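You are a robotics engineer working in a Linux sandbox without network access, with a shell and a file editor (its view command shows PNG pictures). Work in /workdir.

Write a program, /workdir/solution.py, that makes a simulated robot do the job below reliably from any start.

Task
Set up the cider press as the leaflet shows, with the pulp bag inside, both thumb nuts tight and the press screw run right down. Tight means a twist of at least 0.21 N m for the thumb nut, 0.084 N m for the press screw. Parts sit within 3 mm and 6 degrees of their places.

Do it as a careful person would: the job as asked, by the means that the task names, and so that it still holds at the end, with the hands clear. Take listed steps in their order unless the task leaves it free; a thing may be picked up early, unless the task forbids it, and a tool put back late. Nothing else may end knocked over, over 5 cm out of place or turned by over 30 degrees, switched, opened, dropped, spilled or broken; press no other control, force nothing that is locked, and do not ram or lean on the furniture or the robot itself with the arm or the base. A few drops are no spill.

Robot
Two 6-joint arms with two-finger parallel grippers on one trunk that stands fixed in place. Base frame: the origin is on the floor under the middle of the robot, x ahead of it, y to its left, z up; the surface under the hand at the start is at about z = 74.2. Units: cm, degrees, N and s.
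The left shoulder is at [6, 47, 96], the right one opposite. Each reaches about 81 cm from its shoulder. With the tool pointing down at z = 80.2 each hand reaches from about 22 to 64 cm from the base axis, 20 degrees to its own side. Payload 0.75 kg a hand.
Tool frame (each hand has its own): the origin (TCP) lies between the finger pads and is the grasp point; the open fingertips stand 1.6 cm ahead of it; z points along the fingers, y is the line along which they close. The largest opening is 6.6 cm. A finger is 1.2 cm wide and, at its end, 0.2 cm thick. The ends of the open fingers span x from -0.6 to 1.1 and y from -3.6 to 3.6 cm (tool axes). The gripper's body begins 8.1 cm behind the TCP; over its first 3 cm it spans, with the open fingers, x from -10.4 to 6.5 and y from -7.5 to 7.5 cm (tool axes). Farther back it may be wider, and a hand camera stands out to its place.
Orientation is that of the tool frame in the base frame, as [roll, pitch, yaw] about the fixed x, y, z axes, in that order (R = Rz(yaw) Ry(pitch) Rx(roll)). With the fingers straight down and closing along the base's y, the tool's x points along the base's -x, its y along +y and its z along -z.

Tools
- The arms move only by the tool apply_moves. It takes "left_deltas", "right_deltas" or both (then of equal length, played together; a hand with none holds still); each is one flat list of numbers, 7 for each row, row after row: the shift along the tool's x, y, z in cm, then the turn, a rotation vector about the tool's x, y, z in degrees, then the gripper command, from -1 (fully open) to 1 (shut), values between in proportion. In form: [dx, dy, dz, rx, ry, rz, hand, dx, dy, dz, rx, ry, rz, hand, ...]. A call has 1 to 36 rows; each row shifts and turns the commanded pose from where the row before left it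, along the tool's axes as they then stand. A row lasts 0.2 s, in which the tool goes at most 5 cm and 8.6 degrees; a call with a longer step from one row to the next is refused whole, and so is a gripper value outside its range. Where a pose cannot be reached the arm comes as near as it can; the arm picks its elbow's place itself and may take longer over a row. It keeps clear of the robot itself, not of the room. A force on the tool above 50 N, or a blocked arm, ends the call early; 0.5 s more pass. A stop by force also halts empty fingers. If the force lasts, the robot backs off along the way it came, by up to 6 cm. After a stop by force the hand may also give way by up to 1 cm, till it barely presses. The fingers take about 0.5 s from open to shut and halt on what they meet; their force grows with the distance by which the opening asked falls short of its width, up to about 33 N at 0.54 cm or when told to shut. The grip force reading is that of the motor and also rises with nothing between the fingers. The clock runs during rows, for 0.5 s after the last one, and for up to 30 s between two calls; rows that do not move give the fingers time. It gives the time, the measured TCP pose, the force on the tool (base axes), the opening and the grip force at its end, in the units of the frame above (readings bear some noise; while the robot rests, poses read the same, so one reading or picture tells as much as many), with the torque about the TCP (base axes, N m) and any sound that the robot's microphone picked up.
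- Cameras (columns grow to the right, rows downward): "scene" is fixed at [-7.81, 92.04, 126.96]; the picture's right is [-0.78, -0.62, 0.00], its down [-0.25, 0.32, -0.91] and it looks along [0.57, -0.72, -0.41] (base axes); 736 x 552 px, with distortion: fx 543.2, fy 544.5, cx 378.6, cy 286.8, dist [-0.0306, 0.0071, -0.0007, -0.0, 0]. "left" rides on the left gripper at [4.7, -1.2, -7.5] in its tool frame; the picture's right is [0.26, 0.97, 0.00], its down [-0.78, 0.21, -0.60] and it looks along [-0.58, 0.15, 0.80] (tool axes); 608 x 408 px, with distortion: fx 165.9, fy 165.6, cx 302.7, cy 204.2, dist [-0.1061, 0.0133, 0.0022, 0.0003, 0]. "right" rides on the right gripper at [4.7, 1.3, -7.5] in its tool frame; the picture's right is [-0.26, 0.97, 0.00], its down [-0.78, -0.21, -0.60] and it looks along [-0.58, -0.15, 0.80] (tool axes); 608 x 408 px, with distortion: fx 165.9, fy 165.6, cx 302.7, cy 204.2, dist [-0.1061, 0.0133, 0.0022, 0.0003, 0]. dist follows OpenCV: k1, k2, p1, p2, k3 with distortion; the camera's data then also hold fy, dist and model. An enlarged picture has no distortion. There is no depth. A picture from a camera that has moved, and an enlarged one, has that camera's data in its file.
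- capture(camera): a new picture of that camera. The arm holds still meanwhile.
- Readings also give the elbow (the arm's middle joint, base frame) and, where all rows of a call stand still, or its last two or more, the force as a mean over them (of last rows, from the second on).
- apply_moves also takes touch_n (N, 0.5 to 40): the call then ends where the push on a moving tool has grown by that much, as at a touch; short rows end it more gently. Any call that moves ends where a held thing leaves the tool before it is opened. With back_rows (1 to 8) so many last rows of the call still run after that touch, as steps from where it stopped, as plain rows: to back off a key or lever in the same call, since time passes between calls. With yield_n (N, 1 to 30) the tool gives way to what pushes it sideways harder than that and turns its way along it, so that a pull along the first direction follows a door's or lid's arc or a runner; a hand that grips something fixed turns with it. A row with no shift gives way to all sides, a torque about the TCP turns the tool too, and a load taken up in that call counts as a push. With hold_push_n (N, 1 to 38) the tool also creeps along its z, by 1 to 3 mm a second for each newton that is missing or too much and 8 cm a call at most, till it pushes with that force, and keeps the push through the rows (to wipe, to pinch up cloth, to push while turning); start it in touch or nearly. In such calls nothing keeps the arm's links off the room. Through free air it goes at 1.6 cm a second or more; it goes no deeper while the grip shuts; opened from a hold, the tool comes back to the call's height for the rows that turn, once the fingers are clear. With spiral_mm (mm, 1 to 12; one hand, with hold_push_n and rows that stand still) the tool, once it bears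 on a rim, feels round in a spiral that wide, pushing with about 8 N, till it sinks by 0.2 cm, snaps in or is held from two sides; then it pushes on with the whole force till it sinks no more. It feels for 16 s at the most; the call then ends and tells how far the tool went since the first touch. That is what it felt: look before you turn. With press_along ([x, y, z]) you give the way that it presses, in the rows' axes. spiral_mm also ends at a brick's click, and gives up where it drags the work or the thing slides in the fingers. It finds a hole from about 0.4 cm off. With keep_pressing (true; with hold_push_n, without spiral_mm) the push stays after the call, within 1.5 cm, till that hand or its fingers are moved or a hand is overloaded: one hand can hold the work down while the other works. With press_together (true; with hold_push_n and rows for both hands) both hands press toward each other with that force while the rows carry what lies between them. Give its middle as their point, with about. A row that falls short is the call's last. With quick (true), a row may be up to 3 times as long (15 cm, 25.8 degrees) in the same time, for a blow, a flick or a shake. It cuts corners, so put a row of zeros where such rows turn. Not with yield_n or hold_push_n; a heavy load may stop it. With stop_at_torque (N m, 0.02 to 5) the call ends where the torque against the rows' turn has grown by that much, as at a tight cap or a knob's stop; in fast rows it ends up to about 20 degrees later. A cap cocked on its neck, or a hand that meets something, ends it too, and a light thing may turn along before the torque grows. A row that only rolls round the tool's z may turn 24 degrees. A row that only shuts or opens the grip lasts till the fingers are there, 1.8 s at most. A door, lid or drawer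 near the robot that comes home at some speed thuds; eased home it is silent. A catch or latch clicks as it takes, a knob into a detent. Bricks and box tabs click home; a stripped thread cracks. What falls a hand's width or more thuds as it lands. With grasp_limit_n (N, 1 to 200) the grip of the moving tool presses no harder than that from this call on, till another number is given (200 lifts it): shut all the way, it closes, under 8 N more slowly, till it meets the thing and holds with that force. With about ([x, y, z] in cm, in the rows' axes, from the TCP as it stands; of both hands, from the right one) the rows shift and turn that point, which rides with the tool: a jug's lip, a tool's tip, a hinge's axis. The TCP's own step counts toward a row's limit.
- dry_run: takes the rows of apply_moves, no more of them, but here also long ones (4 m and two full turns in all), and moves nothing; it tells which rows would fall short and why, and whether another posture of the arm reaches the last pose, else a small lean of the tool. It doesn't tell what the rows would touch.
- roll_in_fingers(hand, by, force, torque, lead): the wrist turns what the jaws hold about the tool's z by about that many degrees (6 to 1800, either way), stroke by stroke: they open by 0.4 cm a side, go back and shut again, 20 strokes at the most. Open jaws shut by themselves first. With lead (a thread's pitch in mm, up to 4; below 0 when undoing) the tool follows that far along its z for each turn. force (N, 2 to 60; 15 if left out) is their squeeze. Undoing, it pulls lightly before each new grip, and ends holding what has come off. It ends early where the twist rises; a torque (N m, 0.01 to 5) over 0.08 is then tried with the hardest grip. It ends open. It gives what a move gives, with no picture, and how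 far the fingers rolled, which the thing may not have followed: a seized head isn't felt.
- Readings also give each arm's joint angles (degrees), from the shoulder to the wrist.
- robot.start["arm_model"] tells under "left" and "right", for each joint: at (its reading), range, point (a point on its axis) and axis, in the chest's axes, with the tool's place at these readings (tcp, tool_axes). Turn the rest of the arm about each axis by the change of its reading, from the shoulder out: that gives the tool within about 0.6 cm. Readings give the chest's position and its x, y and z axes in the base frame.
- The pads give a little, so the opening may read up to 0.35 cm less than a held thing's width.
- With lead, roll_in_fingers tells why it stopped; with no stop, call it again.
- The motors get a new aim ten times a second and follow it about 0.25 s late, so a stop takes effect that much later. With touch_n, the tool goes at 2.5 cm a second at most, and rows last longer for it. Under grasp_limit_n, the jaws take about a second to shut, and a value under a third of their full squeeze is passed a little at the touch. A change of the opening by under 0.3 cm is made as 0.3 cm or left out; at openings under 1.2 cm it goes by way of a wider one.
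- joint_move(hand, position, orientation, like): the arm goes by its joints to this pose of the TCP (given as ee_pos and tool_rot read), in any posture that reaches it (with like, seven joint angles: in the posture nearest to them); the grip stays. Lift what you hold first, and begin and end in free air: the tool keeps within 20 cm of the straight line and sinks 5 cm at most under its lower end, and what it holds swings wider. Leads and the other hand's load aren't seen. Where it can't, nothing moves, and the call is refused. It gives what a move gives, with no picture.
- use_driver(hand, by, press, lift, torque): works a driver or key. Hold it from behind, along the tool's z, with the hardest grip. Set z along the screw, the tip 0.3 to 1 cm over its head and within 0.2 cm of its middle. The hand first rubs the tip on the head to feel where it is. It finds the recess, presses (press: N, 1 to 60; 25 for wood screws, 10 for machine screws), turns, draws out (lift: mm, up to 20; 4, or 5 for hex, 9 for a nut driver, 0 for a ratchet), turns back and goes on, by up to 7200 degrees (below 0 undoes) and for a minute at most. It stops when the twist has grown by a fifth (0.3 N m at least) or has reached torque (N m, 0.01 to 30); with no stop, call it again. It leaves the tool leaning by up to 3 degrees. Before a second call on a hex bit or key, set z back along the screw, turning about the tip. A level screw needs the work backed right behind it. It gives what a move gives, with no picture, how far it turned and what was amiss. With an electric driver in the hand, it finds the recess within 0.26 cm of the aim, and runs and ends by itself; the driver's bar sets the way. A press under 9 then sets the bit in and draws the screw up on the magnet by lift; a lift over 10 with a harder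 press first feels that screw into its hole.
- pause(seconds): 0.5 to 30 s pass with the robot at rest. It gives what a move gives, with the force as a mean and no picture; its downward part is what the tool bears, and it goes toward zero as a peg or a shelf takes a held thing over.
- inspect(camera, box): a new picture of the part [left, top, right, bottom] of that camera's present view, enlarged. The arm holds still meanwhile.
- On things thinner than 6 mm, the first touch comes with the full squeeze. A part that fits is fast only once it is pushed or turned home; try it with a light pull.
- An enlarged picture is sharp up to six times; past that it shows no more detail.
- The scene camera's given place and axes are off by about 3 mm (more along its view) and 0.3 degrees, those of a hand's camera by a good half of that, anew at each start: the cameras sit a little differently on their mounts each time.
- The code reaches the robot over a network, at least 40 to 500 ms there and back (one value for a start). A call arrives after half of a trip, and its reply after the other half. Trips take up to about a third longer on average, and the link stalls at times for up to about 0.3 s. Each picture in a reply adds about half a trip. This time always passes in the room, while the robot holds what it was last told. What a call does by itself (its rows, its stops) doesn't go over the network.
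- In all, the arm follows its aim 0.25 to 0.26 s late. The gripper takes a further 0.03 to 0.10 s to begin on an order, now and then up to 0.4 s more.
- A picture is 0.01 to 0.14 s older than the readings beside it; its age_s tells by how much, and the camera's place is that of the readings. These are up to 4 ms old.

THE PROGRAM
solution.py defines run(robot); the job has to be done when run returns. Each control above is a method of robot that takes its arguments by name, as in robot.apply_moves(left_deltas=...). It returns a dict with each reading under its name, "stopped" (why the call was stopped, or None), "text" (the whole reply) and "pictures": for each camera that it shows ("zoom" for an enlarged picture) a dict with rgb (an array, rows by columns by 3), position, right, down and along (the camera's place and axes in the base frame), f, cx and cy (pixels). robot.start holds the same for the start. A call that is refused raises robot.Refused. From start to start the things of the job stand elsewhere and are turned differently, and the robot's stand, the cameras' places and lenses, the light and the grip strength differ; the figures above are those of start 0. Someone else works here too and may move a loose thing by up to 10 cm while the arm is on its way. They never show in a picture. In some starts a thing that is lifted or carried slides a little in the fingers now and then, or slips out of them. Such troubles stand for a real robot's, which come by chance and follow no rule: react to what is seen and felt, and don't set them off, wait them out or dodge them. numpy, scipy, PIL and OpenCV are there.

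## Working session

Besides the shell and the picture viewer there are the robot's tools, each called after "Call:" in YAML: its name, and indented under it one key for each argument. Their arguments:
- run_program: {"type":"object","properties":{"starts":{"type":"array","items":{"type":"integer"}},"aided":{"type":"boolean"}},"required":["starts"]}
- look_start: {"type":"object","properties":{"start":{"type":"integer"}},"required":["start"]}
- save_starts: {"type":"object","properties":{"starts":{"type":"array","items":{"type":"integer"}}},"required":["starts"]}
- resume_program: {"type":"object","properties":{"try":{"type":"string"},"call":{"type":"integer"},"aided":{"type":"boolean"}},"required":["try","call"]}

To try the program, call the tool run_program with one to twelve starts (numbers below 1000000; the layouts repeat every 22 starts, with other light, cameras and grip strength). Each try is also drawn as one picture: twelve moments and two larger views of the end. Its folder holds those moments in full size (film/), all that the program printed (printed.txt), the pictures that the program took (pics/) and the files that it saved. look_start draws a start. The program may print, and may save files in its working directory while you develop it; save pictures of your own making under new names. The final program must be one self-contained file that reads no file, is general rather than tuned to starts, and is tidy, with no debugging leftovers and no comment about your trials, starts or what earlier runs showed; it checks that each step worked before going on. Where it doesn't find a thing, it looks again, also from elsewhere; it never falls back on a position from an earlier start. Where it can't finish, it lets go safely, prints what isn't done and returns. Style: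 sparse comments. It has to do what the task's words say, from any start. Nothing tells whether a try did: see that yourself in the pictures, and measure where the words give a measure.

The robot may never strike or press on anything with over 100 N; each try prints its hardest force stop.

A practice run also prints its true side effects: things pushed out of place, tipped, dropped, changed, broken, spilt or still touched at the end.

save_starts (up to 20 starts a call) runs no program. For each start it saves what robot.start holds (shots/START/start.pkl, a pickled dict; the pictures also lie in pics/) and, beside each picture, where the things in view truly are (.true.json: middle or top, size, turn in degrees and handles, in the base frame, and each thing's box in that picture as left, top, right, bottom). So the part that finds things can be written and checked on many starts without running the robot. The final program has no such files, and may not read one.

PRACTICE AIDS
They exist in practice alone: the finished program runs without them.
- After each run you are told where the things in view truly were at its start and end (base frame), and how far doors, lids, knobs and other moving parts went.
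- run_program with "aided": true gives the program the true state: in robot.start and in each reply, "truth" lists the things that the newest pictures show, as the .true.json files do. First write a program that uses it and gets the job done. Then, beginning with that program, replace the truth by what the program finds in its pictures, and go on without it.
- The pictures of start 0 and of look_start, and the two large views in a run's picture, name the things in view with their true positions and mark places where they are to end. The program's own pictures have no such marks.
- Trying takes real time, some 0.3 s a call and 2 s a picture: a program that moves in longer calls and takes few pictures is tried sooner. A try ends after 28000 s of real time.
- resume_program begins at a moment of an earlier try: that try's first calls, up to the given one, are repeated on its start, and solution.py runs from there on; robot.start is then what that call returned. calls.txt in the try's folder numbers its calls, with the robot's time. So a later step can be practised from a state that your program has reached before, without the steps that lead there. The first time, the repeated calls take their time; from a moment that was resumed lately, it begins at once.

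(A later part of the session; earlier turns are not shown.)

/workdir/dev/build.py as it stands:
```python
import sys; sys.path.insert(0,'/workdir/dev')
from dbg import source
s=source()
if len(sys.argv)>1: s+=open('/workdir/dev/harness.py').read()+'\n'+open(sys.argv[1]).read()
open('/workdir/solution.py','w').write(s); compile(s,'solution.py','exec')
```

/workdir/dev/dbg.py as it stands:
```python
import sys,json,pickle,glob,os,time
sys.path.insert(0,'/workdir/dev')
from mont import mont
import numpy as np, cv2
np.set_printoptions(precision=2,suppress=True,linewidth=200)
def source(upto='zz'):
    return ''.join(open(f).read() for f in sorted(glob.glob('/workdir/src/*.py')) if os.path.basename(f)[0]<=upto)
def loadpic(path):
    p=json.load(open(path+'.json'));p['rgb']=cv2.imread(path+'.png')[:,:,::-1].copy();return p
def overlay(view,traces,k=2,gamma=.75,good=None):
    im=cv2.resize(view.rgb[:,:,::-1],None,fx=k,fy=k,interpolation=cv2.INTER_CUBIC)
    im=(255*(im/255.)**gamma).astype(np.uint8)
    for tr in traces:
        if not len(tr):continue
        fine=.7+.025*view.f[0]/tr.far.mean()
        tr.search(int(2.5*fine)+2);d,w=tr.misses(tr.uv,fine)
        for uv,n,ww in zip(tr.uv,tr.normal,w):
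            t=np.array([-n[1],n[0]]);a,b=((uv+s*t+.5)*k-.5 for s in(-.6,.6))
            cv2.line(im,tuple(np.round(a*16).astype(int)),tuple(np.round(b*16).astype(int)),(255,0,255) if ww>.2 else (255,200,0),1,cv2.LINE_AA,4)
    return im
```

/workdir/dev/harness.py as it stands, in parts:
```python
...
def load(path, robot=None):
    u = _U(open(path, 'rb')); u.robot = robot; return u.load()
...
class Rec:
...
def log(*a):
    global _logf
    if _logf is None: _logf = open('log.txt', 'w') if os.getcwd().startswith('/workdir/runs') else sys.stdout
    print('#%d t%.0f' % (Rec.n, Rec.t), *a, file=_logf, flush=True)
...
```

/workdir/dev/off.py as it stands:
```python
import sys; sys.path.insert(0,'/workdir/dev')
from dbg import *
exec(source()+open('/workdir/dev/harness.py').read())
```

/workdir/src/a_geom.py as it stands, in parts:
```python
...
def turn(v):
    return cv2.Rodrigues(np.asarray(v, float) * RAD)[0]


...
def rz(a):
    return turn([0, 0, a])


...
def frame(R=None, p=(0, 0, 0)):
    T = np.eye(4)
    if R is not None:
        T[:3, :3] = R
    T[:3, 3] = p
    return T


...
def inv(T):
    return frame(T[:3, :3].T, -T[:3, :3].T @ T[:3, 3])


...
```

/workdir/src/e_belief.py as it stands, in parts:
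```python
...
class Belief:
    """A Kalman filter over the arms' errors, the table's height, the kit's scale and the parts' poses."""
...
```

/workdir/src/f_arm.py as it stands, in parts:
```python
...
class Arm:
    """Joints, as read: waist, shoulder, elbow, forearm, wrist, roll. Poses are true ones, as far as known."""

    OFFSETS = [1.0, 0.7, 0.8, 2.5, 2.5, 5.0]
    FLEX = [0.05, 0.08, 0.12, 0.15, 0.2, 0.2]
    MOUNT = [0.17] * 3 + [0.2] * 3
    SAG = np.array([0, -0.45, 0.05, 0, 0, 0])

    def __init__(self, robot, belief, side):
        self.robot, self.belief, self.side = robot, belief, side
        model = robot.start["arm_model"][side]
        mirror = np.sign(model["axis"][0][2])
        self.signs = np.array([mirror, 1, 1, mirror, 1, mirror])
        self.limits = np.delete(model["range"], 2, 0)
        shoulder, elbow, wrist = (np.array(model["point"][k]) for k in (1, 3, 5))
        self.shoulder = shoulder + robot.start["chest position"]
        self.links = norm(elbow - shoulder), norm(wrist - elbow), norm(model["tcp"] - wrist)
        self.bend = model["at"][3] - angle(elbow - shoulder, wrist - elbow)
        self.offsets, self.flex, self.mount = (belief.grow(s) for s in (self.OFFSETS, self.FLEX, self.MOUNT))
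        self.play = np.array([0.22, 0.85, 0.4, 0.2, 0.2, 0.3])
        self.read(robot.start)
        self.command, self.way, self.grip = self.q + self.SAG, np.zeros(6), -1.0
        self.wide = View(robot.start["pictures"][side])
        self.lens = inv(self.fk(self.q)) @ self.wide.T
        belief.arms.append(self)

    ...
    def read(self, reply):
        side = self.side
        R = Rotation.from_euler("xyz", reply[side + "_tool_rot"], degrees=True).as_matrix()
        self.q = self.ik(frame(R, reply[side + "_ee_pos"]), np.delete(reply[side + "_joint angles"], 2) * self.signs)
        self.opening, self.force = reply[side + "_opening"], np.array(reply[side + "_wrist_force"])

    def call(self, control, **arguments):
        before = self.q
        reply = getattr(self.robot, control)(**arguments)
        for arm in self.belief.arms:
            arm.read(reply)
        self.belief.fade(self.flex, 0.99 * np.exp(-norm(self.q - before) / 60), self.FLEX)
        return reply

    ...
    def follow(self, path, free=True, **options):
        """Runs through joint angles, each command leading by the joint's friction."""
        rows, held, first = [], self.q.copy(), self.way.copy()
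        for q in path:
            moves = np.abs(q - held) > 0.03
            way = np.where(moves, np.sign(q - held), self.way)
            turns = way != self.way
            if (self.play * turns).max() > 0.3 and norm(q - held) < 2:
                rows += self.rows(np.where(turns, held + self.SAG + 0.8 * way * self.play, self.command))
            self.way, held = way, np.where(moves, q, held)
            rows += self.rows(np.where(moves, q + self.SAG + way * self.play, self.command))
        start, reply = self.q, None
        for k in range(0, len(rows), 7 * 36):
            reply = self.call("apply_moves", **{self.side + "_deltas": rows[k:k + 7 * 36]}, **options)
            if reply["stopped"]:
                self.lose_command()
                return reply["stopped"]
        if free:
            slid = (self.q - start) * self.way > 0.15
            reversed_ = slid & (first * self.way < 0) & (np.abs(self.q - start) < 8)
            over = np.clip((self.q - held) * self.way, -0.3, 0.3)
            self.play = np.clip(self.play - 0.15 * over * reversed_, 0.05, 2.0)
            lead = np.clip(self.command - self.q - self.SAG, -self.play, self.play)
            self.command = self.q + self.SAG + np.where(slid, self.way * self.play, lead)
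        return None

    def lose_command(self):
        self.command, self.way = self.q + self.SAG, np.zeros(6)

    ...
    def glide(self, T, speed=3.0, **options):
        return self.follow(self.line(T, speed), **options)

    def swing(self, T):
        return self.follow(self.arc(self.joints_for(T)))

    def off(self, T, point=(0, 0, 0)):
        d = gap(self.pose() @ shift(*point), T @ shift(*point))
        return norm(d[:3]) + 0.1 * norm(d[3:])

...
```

View /workdir/tmp/a.png

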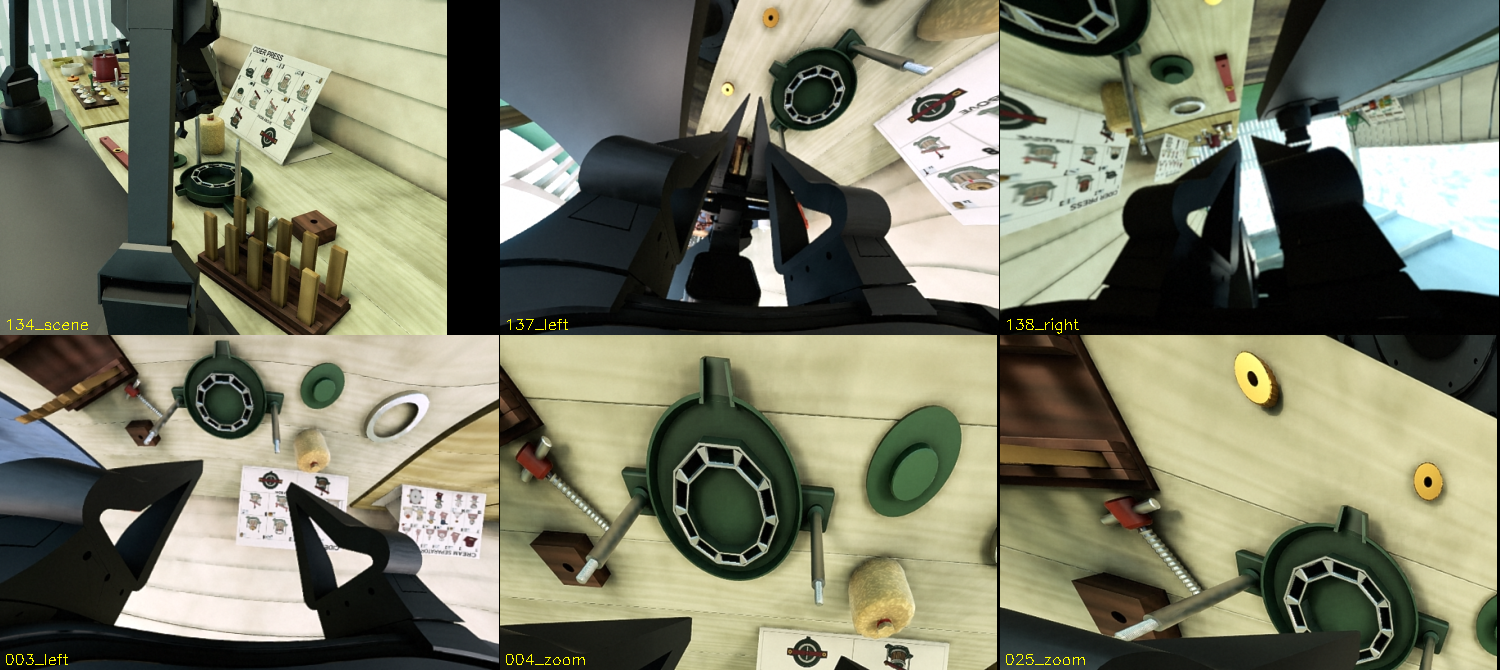

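```bash
cd /workdir; cat > tmp/mv.py <<'E'
exec(open('/workdir/dev/off.py').read())
M=[];f=open(sys.argv[1]+'/moves.pkl','rb')
while 1:
    try:M.append(pickle.load(f))
    except EOFError:break
M=[m for m in M if m['side']=='left']
play=np.array([0.22, 0.85, 0.4, 0.2, 0.2, 0.3]);ct=M[0]['c0'].copy()
for i,m in enumerate(M):
    held=m['q0'].copy();c=m['c0'].copy();way=m['w0'].copy()
    for q in m['path']:
        mv=np.abs(q-held)>.03;way=np.where(mv,np.sign(q-held),way);held=np.where(mv,q,held);c=np.where(mv,q+Arm.SAG+way*play,c)
    dc=c-m['c0'];ct+=dc;play=m['play']
    if 13<=i<50:print(i,len(m['path']),'dc',dc,'dq',m['q']-m['q0'],'c-q',ct-m['q'])
print(play)
E
python3 tmp/mv.py runs/006_start5
```

```text
13 9 dc [-13.36  33.92 -18.01   0.56 -17.53 -13.75] dq [-13.21  33.96 -18.08   0.71 -16.68 -13.81] c-q [-0.67 -0.23 -0.75  1.06 -0.05 -0.89]
14 2 dc [-0.04  0.   -0.3  -0.93 -0.1   0.39] dq [-0.1   0.11 -0.41 -0.64 -0.21  0.08] c-q [-0.62 -0.34 -0.65  0.77  0.05 -0.58]
15 1 dc [ 0.26 -1.44  0.87  0.41  0.51 -0.35] dq [-0.04 -0.11 -0.02  0.22  0.22 -0.29] c-q [-0.32 -1.67  0.24  0.96  0.34 -0.63]
16 2 dc [-0.32  1.6   0.03 -0.45 -0.58  0.39] dq [ 0.01  0.15  0.27 -0.3  -0.3   0.37] c-q [-0.64 -0.22 -0.    0.81  0.06 -0.61]
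17 2 dc [-0.04  0.   -0.99  0.39  0.44 -0.45] dq [-0.14  0.1  -0.09  0.22  0.08 -0.29] c-q [-0.55 -0.32 -0.9   0.98  0.42 -0.76]
18 3 dc [ 1.07  0.    1.14 -0.28 -0.93  1.04] dq [ 0.79 -0.01  0.22 -0.16 -0.81  0.92] c-q [-0.27 -0.31  0.03  0.86  0.3  -0.64]
19 2 dc [ 0.09  0.    0.16  0.28  0.51 -0.21] dq [ 0.17  0.02  0.11 -0.08  0.22 -0.01] c-q [-0.34 -0.34  0.08  1.21  0.59 -0.83]
20 4 dc [-1.62 -1.9   0.4   0.14  0.23 -1.28] dq [-1.43 -0.75  0.38  0.27  0.37 -1.49] c-q [-0.53 -1.48  0.1   1.08  0.45 -0.62]
21 2 dc [ 0.4   1.55  0.   -0.3  -0.41  0.37] dq [ 0.18  0.04  0.25 -0.23 -0.24  0.33] c-q [-0.31  0.02 -0.14  1.01  0.28 -0.58]
22 3 dc [-0.49 -1.67  1.1   0.25 -0.81 -0.43] dq [-0.16 -0.4   1.11  0.24 -0.91 -0.25] c-q [-0.64 -1.26 -0.15  1.02  0.38 -0.76]
23 1 dc [-0.07  1.45  0.   -0.23  0.35 -0.05] dq [-0.21  0.14  0.04 -0.    0.11 -0.21] c-q [-0.5   0.06 -0.19  0.79  0.62 -0.59]
24 3 dc [ 0.77  0.65 -2.25 -0.09  0.79  0.67] dq [ 0.49  0.9  -1.66 -0.17  0.73  0.67] c-q [-0.23 -0.19 -0.78  0.88  0.68 -0.59]
25 2 dc [ 0.   -1.63  0.93  0.15  0.03 -0.25] dq [ 0.2  -0.13 -0.09 -0.08  0.29  0.03] c-q [-0.42 -1.69  0.24  1.1   0.41 -0.86]
26 3 dc [ 0.63 -0.29  0.35  0.11 -0.44  0.76] dq [ 0.34 -0.38  0.33  0.29 -0.1   0.27] c-q [-0.13 -1.61  0.26  0.92  0.08 -0.37]
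27 2 dc [ 0.29  1.44  0.   -0.26 -0.08  0.39] dq [ 0.36 -0.07  0.27 -0.3  -0.36  0.43] c-q [-0.2  -0.1  -0.01  0.96  0.36 -0.4 ]
28 3 dc [-0.62  1.12 -2.63  0.25  1.18 -0.5 ] dq [-0.27  0.94 -1.55  0.08  0.55 -0.37] c-q [-0.54  0.09 -1.09  1.13  0.98 -0.53]
29 2 dc [-0.04  0.19 -0.33  0.04  0.37  0.21] dq [-0.02  0.41 -0.64 -0.02  0.65  0.2 ] c-q [-0.56 -0.14 -0.78  1.19  0.71 -0.52]
30 3 dc [ 0.35 -1.91  2.27  0.07 -1.39  0.  ] dq [ 0.18 -0.41  1.34  0.15 -0.94  0.21] c-q [-0.39 -1.63  0.15  1.11  0.26 -0.72]
31 1 dc [-0.37 -0.15  0.08 -0.08 -0.11 -0.36] dq [-0.09 -0.17  0.15  0.08 -0.04 -0.11] c-q [-0.68 -1.61  0.09  0.95  0.19 -0.97]
32 3 dc [-0.72 -0.64  0.35 -0.11  0.61 -0.81] dq [-0.73 -0.66  0.42 -0.04  0.06 -0.81] c-q [-0.67 -1.59  0.02  0.89  0.74 -0.97]
33 1 dc [ 0.    0.   -1.   -0.1   0.19  0.  ] dq [-0.07 -0.09 -0.22 -0.08  0.52 -0.04] c-q [-0.6  -1.51 -0.76  0.87  0.41 -0.94]
34 2 dc [ 0.32  0.    1.27  0.   -0.96  0.14] dq [-0.03 -0.22  0.45  0.1  -0.87 -0.06] c-q [-0.25 -1.29  0.06  0.77  0.32 -0.73]
35 2 dc [ 0.16  1.63  0.   -0.11  0.57  0.14] dq [ 0.09  0.54 -0.06 -0.17  0.22  0.01] c-q [-0.19 -0.2   0.11  0.82  0.67 -0.6 ]
36 3 dc [ 0.65  0.09 -1.68  0.14  0.52  0.71] dq [ 0.75  0.21 -0.43 -0.02  0.35  0.37] c-q [-0.29 -0.32 -1.13  0.98  0.84 -0.26]
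37 2 dc [-0.37 -1.4  -0.41  0.04  0.17  0.34] dq [-0.05 -0.09 -0.7   0.06  0.42  0.57] c-q [-0.61 -1.63 -0.84  0.97  0.59 -0.49]
38 3 dc [-0.51 -0.42  1.54  0.   -0.46 -0.8 ] dq [-0.54 -0.51  0.7  -0.05 -0.39 -0.53] c-q [-0.58 -1.54 -0.01  1.02  0.51 -0.75]
39 2 dc [ 0.    1.39 -0.99  0.04  0.47 -0.14] dq [-0.15 -0.03  0.03  0.15  0.01 -0.19] c-q [-0.43 -0.12 -1.02  0.9   0.96 -0.71]
40 3 dc [ 0.54  1.35 -2.24 -0.17  1.11  0.47] dq [ 0.41  1.39 -2.44 -0.33  1.31  0.53] c-q [-0.31 -0.16 -0.82  1.06  0.76 -0.77]
41 2 dc [ 0.   -1.35  1.11  0.33 -0.44 -0.33] dq [-0.01  0.09  0.1   0.22  0.18 -0.37] c-q [-0.3  -1.6   0.18  1.17  0.15 -0.74]
42 5 dc [ 0.   -0.1   4.89  0.   -5.19  0.2 ] dq [ 0.08 -0.23  4.65 -0.01 -4.93  0.01] c-q [-0.38 -1.48  0.42  1.18 -0.12 -0.55]
43 5 dc [-0.25 -0.82 -3.3   0.    3.55  0.09] dq [-0.04 -0.84 -2.02  0.11  2.57  0.24] c-q [-0.59 -1.46 -0.86  1.07  0.86 -0.7 ]
44 5 dc [-0.03  2.26  3.25 -0.08 -3.16 -0.24] dq [-0.19  1.01  2.14  0.1  -2.35 -0.45] c-q [-0.43 -0.21  0.25  0.89  0.05 -0.49]
45 5 dc [ 0.42 -2.28 -3.55 -0.17  3.51  0.38] dq [ 0.11 -0.69 -2.76 -0.04  3.16  0.36] c-q [-0.12 -1.79 -0.54  0.76  0.4  -0.47]
46 5 dc [ 0.03  2.02  3.83 -0.15 -4.04 -0.14] dq [ 0.27  0.65  2.96 -0.34 -3.55  0.32] c-q [-0.35 -0.42  0.34  0.95 -0.09 -0.94]
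47 5 dc [-0.46 -2.32 -3.65  0.28  3.91 -0.38] dq [-0.36 -1.15 -2.41  0.29  3.02 -0.51] c-q [-0.45 -1.6  -0.9   0.94  0.8  -0.8 ]
48 14 dc [ -8.71 -14.42  -3.26  -7.52   4.94  71.58] dq [ -8.77 -14.69  -3.28  -6.96   5.05  71.13] c-q [-0.39 -1.32 -0.88  0.39  0.69 -0.36]
49 10 dc [ -9.34  20.09 -23.65   2.02   4.03  -9.63] dq [ -9.3   19.23 -23.82   1.84   4.24  -9.59] c-q [-0.4  -0.2  -0.69  0.68  0.48 -0.37]
[0.07 0.63 0.49 0.05 0.32 0.05]
```

```bash
cd /workdir; cat > dev/m_step.py <<'E'
def run(robot):
    robot=Rec(robot)
    B=Belief(74.2);L,R=Arm(robot,B,'left'),Arm(robot,B,'right')
    def pose(p,tilt,way=0):return frame(rz(way)@turn([0,180-tilt,0]),p)
    L.swing(pose([40,25,112],0));L.glide(pose([40,25,108],0),1)
    def test(name,rows,n,**k):
        log(name);tot=np.sum(np.reshape(rows,(-1,7)),0)[:3]
        for i in range(n):
            A=L.pose();q=L.q
            L.call('apply_moves',left_deltas=rows,**k)
            log('  ',(inv(A)@L.pose())[:3,3]-tot,L.q-q)
    z=lambda d:[0,0,d,0,0,0,-1]
    test('zero',z(0),4)
    test('one .2',z(.2),10)
    for i in range(2):
        q=L.q;L.call('pause',seconds=1);log('pause',L.q-q)
    test('5x.04',z(.04)*5,8)
    test('.2+3zero',z(.2)+z(0)*3,8)
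    test('.01',z(.01),6)
    test('10x.1',z(.1)*10,5)
    test('2x.5',z(.5)*2,5)
    test('touch 5x.1',z(.1)*5,5,touch_n=20)
    test('turn',[0,0,0,0,0,5,-1],5)
E
python3 dev/build.py dev/m_step.py
```

```text
(no output)
```

Call:
run_program:
  starts: [1]

```text
start 1: the program ran to its end; ended at 86 s after 60 calls; force stops 0; side effects: none; picture: runs/007_start1/film.png
truly, at the start (base frame, cm): press base middle [52.5, 7.9, 82.4], turned -89.0 degrees; oak stave middle [33.3, -12.5, 79.9], turned -98.0 degrees; oak stave middle [32.6, -17.7, 79.9], turned -98.0 degrees; oak stave middle [31.9, -22.8, 79.9], turned -98.0 degrees; oak stave middle [31.2, -28.0, 79.9], turned -98.0 degrees; oak stave middle [30.5, -33.1, 79.9], turned -98.0 degrees; oak stave middle [40.7, -13.5, 79.9], turned -98.0 degrees; oak stave middle [40.0, -18.7, 79.9], turned -98.0 degrees; oak stave middle [39.3, -23.8, 79.9], turned -98.0 degrees; oak stave middle [38.6, -29.0, 79.9], turned -98.0 degrees; oak stave middle [37.9, -34.1, 79.9], turned -98.0 degrees; top hoop middle [53.6, 55.7, 74.3], turned 44.0 degrees; pulp bag middle [58.7, 27.2, 79.1], turned -85.0 degrees; pressing plate middle [47.2, 32.5, 74.7], turned 85.0 degrees; crossbeam middle [33.4, 32.3, 74.3], turned 102.0 degrees; thumb nut middle [32.3, 14.9, 74.1], turned -19.0 degrees
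truly, at the end (base frame, cm): press base middle [52.5, 7.9, 82.4], turned -89.0 degrees; oak stave middle [33.3, -12.5, 79.9], turned -98.0 degrees; oak stave middle [32.6, -17.7, 79.9], turned -98.0 degrees; oak stave middle [31.9, -22.8, 79.9], turned -98.0 degrees; oak stave middle [31.2, -28.0, 79.9], turned -98.0 degrees; oak stave middle [30.5, -33.1, 79.9], turned -98.0 degrees; oak stave middle [40.7, -13.5, 79.9], turned -98.0 degrees; oak stave middle [40.0, -18.7, 79.9], turned -98.0 degrees; oak stave middle [39.3, -23.8, 79.9], turned -98.0 degrees; oak stave middle [38.6, -29.0, 79.9], turned -98.0 degrees; oak stave middle [37.9, -34.1, 79.9], turned -98.0 degrees; top hoop middle [53.6, 55.7, 74.3], turned 44.0 degrees; pulp bag middle [58.7, 27.2, 79.1], turned -85.0 degrees; pressing plate middle [47.2, 32.5, 74.7], turned 85.0 degrees; crossbeam middle [33.4, 32.3, 74.3], turned 102.0 degrees; thumb nut middle [32.3, 14.9, 74.1], turned -19.0 degrees
```

```bash
cd /workdir; cut -d' ' -f3- runs/007_start1/log.txt | cut -c1-150
```

```text
mv l 7 [ 40.    24.96 111.64] err [ 0.   -0.04 -0.36] dq [ 17.81   1.47 -18.97  -0.06  16.64  17.51] qerr [ 0.18  0.26  0.35 -0.48 -0.08  0.06] F [-3.
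mv l 7 [ 40.04  24.88 108.15] err [ 0.04 -0.12  0.15] dq [-0.18 -1.87  9.65  0.48 -8.31 -0.06] qerr [-0.18 -0.04 -0.23  0.14 -0.12 -0.16] F [ 2. -2.  
zero
   [-0.01 -0.01  0.02] [-0.    0.02  0.01  0.   -0.03 -0.  ]
   [0. 0. 0.] [0. 0. 0. 0. 0. 0.]
   [0. 0. 0.] [0. 0. 0. 0. 0. 0.]
   [0. 0. 0.] [0. 0. 0. 0. 0. 0.]
one .2
   [ 0.03  0.01 -0.12] [-0.01 -0.08  0.27  0.   -0.18 -0.01]
   [0.08 0.05 0.02] [-0.   -0.25  0.75 -0.   -0.51 -0.  ]
   [ 0.01  0.02 -0.04] [ 0.02 -0.07  0.41 -0.   -0.33  0.02]
   [-0.01 -0.01  0.02] [-0.   -0.01  0.44 -0.   -0.43 -0.01]
   [0.03 0.04 0.07] [ 0.02 -0.14  0.71  0.   -0.57 -0.08]
   [ 0.    0.   -0.01] [ 0.   -0.03  0.4  -0.   -0.37 -0.  ]
   [-0.03  0.01 -0.07] [ 0.01 -0.04  0.3   0.05 -0.35  0.01]
   [0.08 0.02 0.01] [-0.01 -0.13  0.57 -0.05 -0.36 -0.02]
   [-0.08  0.   -0.11] [ 0.08  0.03  0.14 -0.03 -0.3   0.07]
   [-0.03 -0.05  0.05] [-0.06  0.02  0.45  0.06 -0.56 -0.06]
pause [0. 0. 0. 0. 0. 0.]
pause [0. 0. 0. 0. 0. 0.]
5x.04
   [ 0.    0.   -0.04] [ 0.   -0.02  0.33 -0.   -0.31 -0.  ]
   [-0.02  0.01 -0.05] [ 0.03  0.01  0.27 -0.   -0.28  0.03]
   [-0.02 -0.01 -0.04] [ 0.    0.03  0.26 -0.   -0.29  0.  ]
   [0.   0.   0.07] [ 0.   -0.02  0.54 -0.   -0.52 -0.  ]
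   [0.02 0.01 0.06] [-0.02  0.04  0.44  0.03 -0.34 -0.02]
   [ 0.01  0.   -0.05] [ 0.01 -0.12  0.45 -0.03 -0.47  0.01]
   [0.   0.   0.03] [ 0.   -0.    0.44  0.   -0.44 -0.  ]
   [-0.03 -0.02 -0.01] [-0.    0.07  0.27  0.   -0.34 -0.  ]
.2+3zero
   [ 0.01  0.02 -0.05] [ 0.02 -0.04  0.34 -0.   -0.3   0.02]
   [ 0.01 -0.01  0.06] [-0.02  0.    0.5   0.   -0.5  -0.02]
   [ 0.04  0.01 -0.04] [-0.03  0.02  0.27  0.03 -0.16 -0.04]
   [-0.04 -0.03 -0.19] [ 0.01  0.    0.01 -0.03 -0.16  0.01]
   [0.02 0.04 0.14] [ 0.06 -0.    0.65 -0.06 -0.57  0.06]
   [-0.02 -0.01  0.07] [-0.02  0.01  0.51  0.05 -0.6  -0.03]
   [0.03 0.   0.03] [-0.04  0.07  0.35  0.03 -0.28 -0.04]
   [-0.02 -0.02 -0.09] [ 0.01 -0.03  0.25 -0.03 -0.36  0.01]
.01
   [0.02 0.03 0.08] [ 0.02 -0.05  0.25 -0.   -0.19  0.02]
   [ 0.  0. -0.] [ 0.    0.    0.02  0.   -0.02 -0.  ]
   [ 0.    0.   -0.01] [0. 0. 0. 0. 0. 0.]
   [ 0.    0.   -0.01] [0. 0. 0. 0. 0. 0.]
   [0.   0.   0.03] [ 0.    0.    0.07  0.   -0.07 -0.  ]
   [ 0.    0.   -0.01] [0. 0. 0. 0. 0. 0.]
10x.1
   [ 0.02  0.03 -0.15] [ 0.    0.02  1.61  0.06 -1.71 -0.01]
   [-0.02 -0.03 -0.17] [ 0.02  0.06  1.52 -0.06 -1.85 -0.08]
   [ 0.05  0.03 -0.12] [-0.02 -0.01  1.72  0.03 -1.92 -0.03]
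   [-0.02  0.01 -0.29] [ 0.02  0.02  1.35 -0.   -1.73  0.02]
   [-0.04 -0.01 -0.17] [ 0.05  0.22  1.32 -0.06 -1.82  0.06]
2x.5
   [-0.   -0.02 -0.04] [-0.05  0.49  1.21  0.09 -1.64 -0.08]
   [ 0.02  0.05 -0.02] [ 0.06  0.41  1.36  0.   -1.77  0.05]
   [-0.02 -0.03  0.  ] [ 0.03  0.58  1.18 -0.09 -1.81  0.05]
   [ 0.03 -0.01 -0.09] [-0.02  0.52  1.09  0.   -1.61 -0.03]
   [0.02 0.05 0.08] [ 0.    0.68  1.23  0.09 -1.85 -0.04]
touch 5x.1
   [-0.04 -0.05  0.03] [ 0.02  0.46  0.43 -0.09 -0.94  0.05]
   [-0.    0.05  0.06] [ 0.02  0.41  0.57  0.09 -0.92 -0.12]
   [-0.06 -0.04 -0.02] [ 0.04  0.46  0.33 -0.09 -0.84  0.07]
   [0.01 0.02 0.01] [-0.    0.45  0.41  0.03 -0.71 -0.02]
   [-0.04 -0.01  0.05] [-0.01  0.46  0.48  0.06 -1.02 -0.04]
turn
   [-0.01  0.05  0.06] [-0.02  0.04  0.06  0.19 -0.06  4.4 ]
   [ 0.04 -0.01  0.13] [-0.05  0.08  0.15  0.02 -0.18  5.33]
   [ 0.  0. -0.] [ 0.02  0.   -0.   -0.05  0.01  4.84]
   [ 0. -0.  0.] [-0.02  0.01 -0.02  0.05  0.03  5.05]
   [-0.   -0.01  0.  ] [ 0.01  0.   -0.   -0.05 -0.01  4.83]
```

```bash
cd /workdir; python3 - <<'E'
s=open('src/f_arm.py').read()
a=s.index('        if free:\n');b=s.index('    def lose_command')
s=s[:a]+'''        if free:
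            travel = np.abs(self.q - start)
            over = np.clip((self.q - held) * self.way, -0.3, 0.3) * (first * self.way < 0) * (travel < 8)
            self.play = np.clip(self.play - 0.05 * over, 0.6 * self.PLAY, 1.7 * self.PLAY)
            lead = np.clip(self.command - self.q - self.SAG, -self.play, self.play)
            lead = np.where((self.q - start) * self.way > 0.3, self.way * self.play, lead)
            self.command = self.command + np.minimum(0.6 + travel / 20, 1) * (self.q + self.SAG + lead - self.command)
        return None

'''+s[b:]
s=s.replace("        self.play = np.array([0.22, 0.85, 0.4, 0.2, 0.2, 0.3])\n","        self.play = self.PLAY\n")
s=s.replace("    SAG = np.array","    PLAY = np.array([0.2, 0.75, 0.45, 0.15, 0.25, 0.18])\n    SAG = np.array")
s=s.replace("moves = np.abs(q - held) > 0.03","moves = np.abs(q - held) > np.where((q - held) * self.way > 0, 0, 0.06)")
open('src/f_arm.py','w').write(s)
E
grep -o "('[a-z ]*', \[[^)]*)" runs/006_start5/log.txt | sort | uniq -c
```

```text
     14 ('crossbeam', [28.0, 36.8, 74.4], [26.6, 3.0, 1.9], 92.0, 0)
     14 ('press base', [42.0, 2.3, 83.1], [26.6, 20.5, 19.1], -95.0, 0)
     14 ('pressing plate', [39.8, 23.9, 74.9], [9.4, 9.4, 2.8], -113.0, 0)
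     14 ('pulp bag', [54.1, 25.0, 79.6], [8.8, 8.8, 12.1], -54.0, 0)
     14 ('thumb nut', [27.8, 9.9, 74.2], [3.0, 3.0, 1.4], -16.0, 0)
     14 ('top hoop', [44.8, 45.0, 74.4], [13.2, 13.2, 1.9], -153.0, 0)
```

```bash
cd /workdir; rm tmp/extra; sed -i '/log(\[(t\[.name.\]/d;/data\[-1\]+=/d' dev/m_survey.py; python3 dev/build.py dev/m_survey.py
```

```text
(no output)
```

Call:
run_program:
  starts: [0,1,2,3,4,6,7,8,9,10,11]
  aided: true

```text
start 0: the simulator could not run this start; take another

start 1: the simulator could not run this start; take another

start 2: the program ran to its end; ended at 120 s after 65 calls; force stops 0; side effects: none; picture: runs/008_start2/film.png
truly, at the start (base frame, cm): press base middle [51.8, 10.3, 83.3], turned -10.0 degrees; oak stave middle [24.3, -15.6, 80.7], turned -78.0 degrees; oak stave middle [25.4, -20.9, 80.7], turned -78.0 degrees; oak stave middle [26.5, -26.1, 80.7], turned -78.0 degrees; oak stave middle [27.6, -31.3, 80.7], turned -78.0 degrees; oak stave middle [28.7, -36.6, 80.7], turned -78.0 degrees; oak stave middle [31.8, -14.1, 80.7], turned -78.0 degrees; oak stave middle [32.9, -19.3, 80.7], turned -78.0 degrees; oak stave middle [34.0, -24.5, 80.7], turned -78.0 degrees; oak stave middle [35.1, -29.8, 80.7], turned -78.0 degrees; oak stave middle [36.2, -35.0, 80.7], turned -78.0 degrees; top hoop middle [26.8, 56.7, 74.9], turned 154.0 degrees; pulp bag middle [38.7, 36.7, 79.9], turned 176.0 degrees; pressing plate middle [46.5, 57.5, 75.3], turned 9.0 degrees; crossbeam middle [22.9, 23.2, 74.9], turned -76.0 degrees; thumb nut middle [31.3, -1.0, 74.7], turned 18.0 degrees
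truly, at the end (base frame, cm): press base middle [51.8, 10.3, 83.3], turned -10.0 degrees; oak stave middle [24.3, -15.6, 80.7], turned -78.0 degrees; oak stave middle [25.4, -20.9, 80.7], turned -78.0 degrees; oak stave middle [26.5, -26.1, 80.7], turned -78.0 degrees; oak stave middle [27.6, -31.3, 80.7], turned -78.0 degrees; oak stave middle [28.7, -36.6, 80.7], turned -78.0 degrees; oak stave middle [31.8, -14.1, 80.7], turned -78.0 degrees; oak stave middle [32.9, -19.3, 80.7], turned -78.0 degrees; oak stave middle [34.0, -24.5, 80.7], turned -78.0 degrees; oak stave middle [35.1, -29.8, 80.7], turned -78.0 degrees; oak stave middle [36.2, -35.0, 80.7], turned -78.0 degrees; top hoop middle [26.8, 56.7, 74.9], turned 154.0 degrees; pulp bag middle [38.7, 36.7, 79.9], turned 176.0 degrees; pressing plate middle [46.5, 57.5, 75.3], turned 9.0 degrees; crossbeam middle [22.9, 23.2, 74.9], turned -76.0 degrees; thumb nut middle [31.3, -1.0, 74.7], turned 18.0 degrees

start 3: the simulator could not run this start; take another

start 4: the program ran to its end; ended at 109 s after 65 calls; force stops 0; side effects: none; picture: runs/008_start4/film.png
truly, at the start (base frame, cm): press base middle [46.7, -2.8, 84.7], turned -91.0 degrees; oak stave middle [26.7, -26.6, 82.0], turned -85.0 degrees; oak stave middle [27.2, -32.4, 82.0], turned -85.0 degrees; oak stave middle [27.7, -38.1, 82.0], turned -85.0 degrees; oak stave middle [28.2, -43.8, 82.0], turned -85.0 degrees; oak stave middle [28.7, -49.5, 82.0], turned -85.0 degrees; oak stave middle [34.9, -26.0, 82.0], turned -85.0 degrees; oak stave middle [35.4, -31.7, 82.0], turned -85.0 degrees; oak stave middle [35.8, -37.4, 82.0], turned -85.0 degrees; oak stave middle [36.3, -43.1, 82.0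], turned -85.0 degrees; oak stave middle [36.8, -48.8, 82.0], turned -85.0 degrees; top hoop middle [46.6, 34.9, 75.8], turned 5.0 degrees; pulp bag middle [59.6, 17.7, 81.1], turned -82.0 degrees; pressing plate middle [45.3, 19.5, 76.3], turned -93.0 degrees; crossbeam middle [33.1, 30.6, 75.8], turned 85.0 degrees; thumb nut middle [31.0, 4.8, 75.5], turned -114.0 degrees
truly, at the end (base frame, cm): press base middle [46.7, -2.8, 84.7], turned -91.0 degrees; oak stave middle [26.7, -26.6, 82.0], turned -85.0 degrees; oak stave middle [27.2, -32.4, 82.0], turned -85.0 degrees; oak stave middle [27.7, -38.1, 82.0], turned -85.0 degrees; oak stave middle [28.2, -43.8, 82.0], turned -85.0 degrees; oak stave middle [28.7, -49.5, 82.0], turned -85.0 degrees; oak stave middle [34.9, -26.0, 82.0], turned -85.0 degrees; oak stave middle [35.4, -31.7, 82.0], turned -85.0 degrees; oak stave middle [35.8, -37.4, 82.0], turned -85.0 degrees; oak stave middle [36.3, -43.1, 82.0], turned -85.0 degrees; oak stave middle [36.8, -48.8, 82.0], turned -85.0 degrees; top hoop middle [46.6, 34.9, 75.8], turned 5.0 degrees; pulp bag middle [59.6, 17.7, 81.1], turned -82.0 degrees; pressing plate middle [45.3, 19.5, 76.3], turned -93.0 degrees; crossbeam middle [33.1, 30.6, 75.8], turned 85.0 degrees; thumb nut middle [31.0, 4.8, 75.5], turned -114.0 degrees

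start 6: the simulator could not run this start; take another

start 7: the simulator could not run this start; take another

start 8: the simulator could not run this start; take another

start 9: the simulator could not run this start; take another

start 10: the program ran to its end; ended at 149 s after 65 calls; force stops 0; side effects: none; picture: runs/008_start10/film.png
truly, at the start (base frame, cm): press base middle [54.9, 0.9, 83.4], turned -91.0 degrees; oak stave middle [30.0, -15.4, 80.7], turned -89.0 degrees; oak stave middle [30.1, -21.1, 80.7], turned -89.0 degrees; oak stave middle [30.3, -26.8, 80.7], turned -89.0 degrees; oak stave middle [30.4, -32.5, 80.7], turned -89.0 degrees; oak stave middle [30.5, -38.2, 80.7], turned -89.0 degrees; oak stave middle [38.2, -15.2, 80.7], turned -89.0 degrees; oak stave middle [38.3, -20.9, 80.7], turned -89.0 degrees; oak stave middle [38.4, -26.6, 80.7], turned -89.0 degrees; oak stave middle [38.5, -32.3, 80.7], turned -89.0 degrees; oak stave middle [38.6, -38.0, 80.7], turned -89.0 degrees; top hoop middle [48.7, 46.5, 74.5], turned 175.0 degrees; pulp bag middle [61.6, 22.1, 79.8], turned 105.0 degrees; pressing plate middle [42.1, 25.7, 74.9], turned -18.0 degrees; crossbeam middle [27.3, 18.3, 74.5], turned -95.0 degrees; thumb nut middle [35.4, 11.8, 74.2], turned 174.0 degrees
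truly, at the end (base frame, cm): press base middle [54.9, 0.9, 83.4], turned -91.0 degrees; oak stave middle [30.0, -15.4, 80.7], turned -89.0 degrees; oak stave middle [30.1, -21.1, 80.7], turned -89.0 degrees; oak stave middle [30.3, -26.8, 80.7], turned -89.0 degrees; oak stave middle [30.4, -32.5, 80.7], turned -89.0 degrees; oak stave middle [30.5, -38.2, 80.7], turned -89.0 degrees; oak stave middle [38.2, -15.2, 80.7], turned -89.0 degrees; oak stave middle [38.3, -20.9, 80.7], turned -89.0 degrees; oak stave middle [38.4, -26.6, 80.7], turned -89.0 degrees; oak stave middle [38.5, -32.3, 80.7], turned -89.0 degrees; oak stave middle [38.6, -38.0, 80.7], turned -89.0 degrees; top hoop middle [48.7, 46.5, 74.5], turned 175.0 degrees; pulp bag middle [61.6, 22.1, 79.8], turned 105.0 degrees; pressing plate middle [42.1, 25.7, 74.9], turned -18.0 degrees; crossbeam middle [27.3, 18.3, 74.5], turned -95.0 degrees; thumb nut middle [35.4, 11.8, 74.2], turned 174.0 degrees

start 11: the program did not end by itself; ended at 61 s after 47 calls; force stops 0; side effects: none; picture: runs/008_start11/film.png
truly, at the start (base frame, cm): press base middle [51.3, 2.7, 83.5], turned -82.0 degrees; oak stave middle [31.8, -19.9, 80.9], turned -82.0 degrees; oak stave middle [32.5, -25.3, 80.9], turned -82.0 degrees; oak stave middle [33.2, -30.7, 80.9], turned -82.0 degrees; oak stave middle [33.9, -36.1, 80.9], turned -82.0 degrees; oak stave middle [34.6, -41.5, 80.9], turned -82.0 degrees; oak stave middle [39.5, -18.9, 80.9], turned -82.0 degrees; oak stave middle [40.2, -24.3, 80.9], turned -82.0 degrees; oak stave middle [40.9, -29.7, 80.9], turned -82.0 degrees; oak stave middle [41.6, -35.1, 80.9], turned -82.0 degrees; oak stave middle [42.3, -40.4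, 80.9], turned -82.0 degrees; top hoop middle [52.8, 41.9, 75.0], turned 38.0 degrees; pulp bag middle [56.8, 25.1, 80.1], turned 139.0 degrees; pressing plate middle [31.7, 15.5, 75.5], turned -14.0 degrees; crossbeam middle [36.6, 46.7, 75.0], turned 87.0 degrees; thumb nut middle [29.3, -0.3, 74.8], turned -78.0 degrees
truly, at the end (base frame, cm): press base middle [51.3, 2.7, 83.5], turned -82.0 degrees; oak stave middle [31.8, -19.9, 80.9], turned -82.0 degrees; oak stave middle [32.5, -25.3, 80.9], turned -82.0 degrees; oak stave middle [33.2, -30.7, 80.9], turned -82.0 degrees; oak stave middle [33.9, -36.1, 80.9], turned -82.0 degrees; oak stave middle [34.6, -41.5, 80.9], turned -82.0 degrees; oak stave middle [39.5, -18.9, 80.9], turned -82.0 degrees; oak stave middle [40.2, -24.3, 80.9], turned -82.0 degrees; oak stave middle [40.9, -29.7, 80.9], turned -82.0 degrees; oak stave middle [41.6, -35.1, 80.9], turned -82.0 degrees; oak stave middle [42.3, -40.4, 80.9], turned -82.0 degrees; top hoop middle [52.8, 41.9, 75.0], turned 38.0 degrees; pulp bag middle [56.8, 25.1, 80.1], turned 139.0 degrees; pressing plate middle [31.7, 15.5, 75.5], turned -14.0 degrees; crossbeam middle [36.6, 46.7, 75.0], turned 87.0 degrees; thumb nut middle [29.3, -0.3, 74.8], turned -78.0 degrees
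```

```bash
cd /workdir; for d in runs/008*; do echo $d $(grep ' ob ' $d/log.txt | awk '{printf "%s ", $8}'); done
```

```text
runs/008_start0 0.91
runs/008_start1 0.52 0.62 0.79
runs/008_start10 0.94 0.93 0.91 0.92 0.93 0.91 0.93 0.92 0.94 0.91 0.93 0.94 0.92 0.91
runs/008_start11 0.94 0.97 0.93 0.93 0.95 0.92 0.93 0.91 0.95 0.93 0.94
runs/008_start2 0.90 0.88 0.94 0.93 0.94 0.93 0.95 0.93 0.91 0.92 0.85 0.93 0.93 0.94
runs/008_start3 0.94 0.94 0.93 0.91 0.94 0.91 0.92
runs/008_start4 0.69 0.77 0.92 0.73 0.88 0.90 0.83 0.92 0.95 0.90 0.90 0.94 0.88 0.91
runs/008_start6 0.94 0.93 0.92 0.93 0.90 0.89 0.94
runs/008_start7 0.94 0.97 0.93 0.92 0.92 0.92 0.90 0.94 0.95 0.92 0.95 0.94 0.90
runs/008_start8 0.81 0.80 0.93 0.82 0.93 0.88 0.93
runs/008_start9 0.88 0.88
```

```bash
cd /workdir; for d in runs/008*; do echo $d $(stat -c '%w' $d/replies.txt | cut -c12-19) $(stat -c '%y' $d/replies.txt | cut -c12-19) $(grep '^#' $d/replies.txt | tail -1 | cut -c1-40) "|" $(tail -2 $d/printed.txt 2>/dev/null | cut -c1-200); done; ls runs/008_start0; free -m; dmesg 2>/dev/null | tail -5; cat /sys/fs/cgroup/memory.events /sys/fs/cgroup/memory.peak /sys/fs/cgroup/memory.max 2>/dev/null; ps aux --sort=-rss | head -5 | cut -c1-200
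```

```text
runs/008_start0 04:22:15 04:24:39 #8 inspect real 144 {'camera': 'left', ' |
runs/008_start1 04:21:55 04:24:39 #11 apply_moves real 163 {'left_deltas': |
runs/008_start10 04:20:56 04:33:05 #65 apply_moves real 729 {'right_deltas' |
runs/008_start11 04:20:00 04:22:21 #47 apply_moves real 141 {'right_deltas' |
runs/008_start2 04:19:59 04:32:07 #65 apply_moves real 728 {'right_deltas' |
runs/008_start3 04:20:59 04:24:39 #31 apply_moves real 220 {'left_deltas': |
runs/008_start4 04:20:00 04:32:04 #65 apply_moves real 724 {'right_deltas' |
runs/008_start6 04:21:03 04:24:39 #29 inspect real 216 {'camera': 'left', |
runs/008_start7 04:19:57 04:24:38 #51 apply_moves real 281 {'right_deltas' |
runs/008_start8 04:20:54 04:24:39 #29 inspect real 225 {'camera': 'left', |
runs/008_start9 04:22:08 04:24:39 #10 inspect real 151 {'camera': 'left', |
log.txt
moves.pkl
ob
pics
printed.txt
replies.txt
solution.py
               total        used        free      shared  buff/cache   available
Mem:            3984         340        3532          13         330        3644
Swap:              0           0           0
USER       PID %CPU %MEM    VSZ   RSS TTY      STAT START   TIME COMMAND
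root         1  0.4  0.3  65212 13180 ?        S<Ll 03:15   0:20 /process_api --firecracker-init --addr 0.0.0.0:2024 --max-ws-buffer-size 32768 --block-local-connections --log-vsock-port 5002 --contro
agent     5047  0.0  0.1   7112  4156 ?        R    04:33   0:00 ps aux --sort=-rss
agent      450  0.0  0.0   6068  3536 ?        Ss   03:15   0:00 bash /dev/fd/3
```

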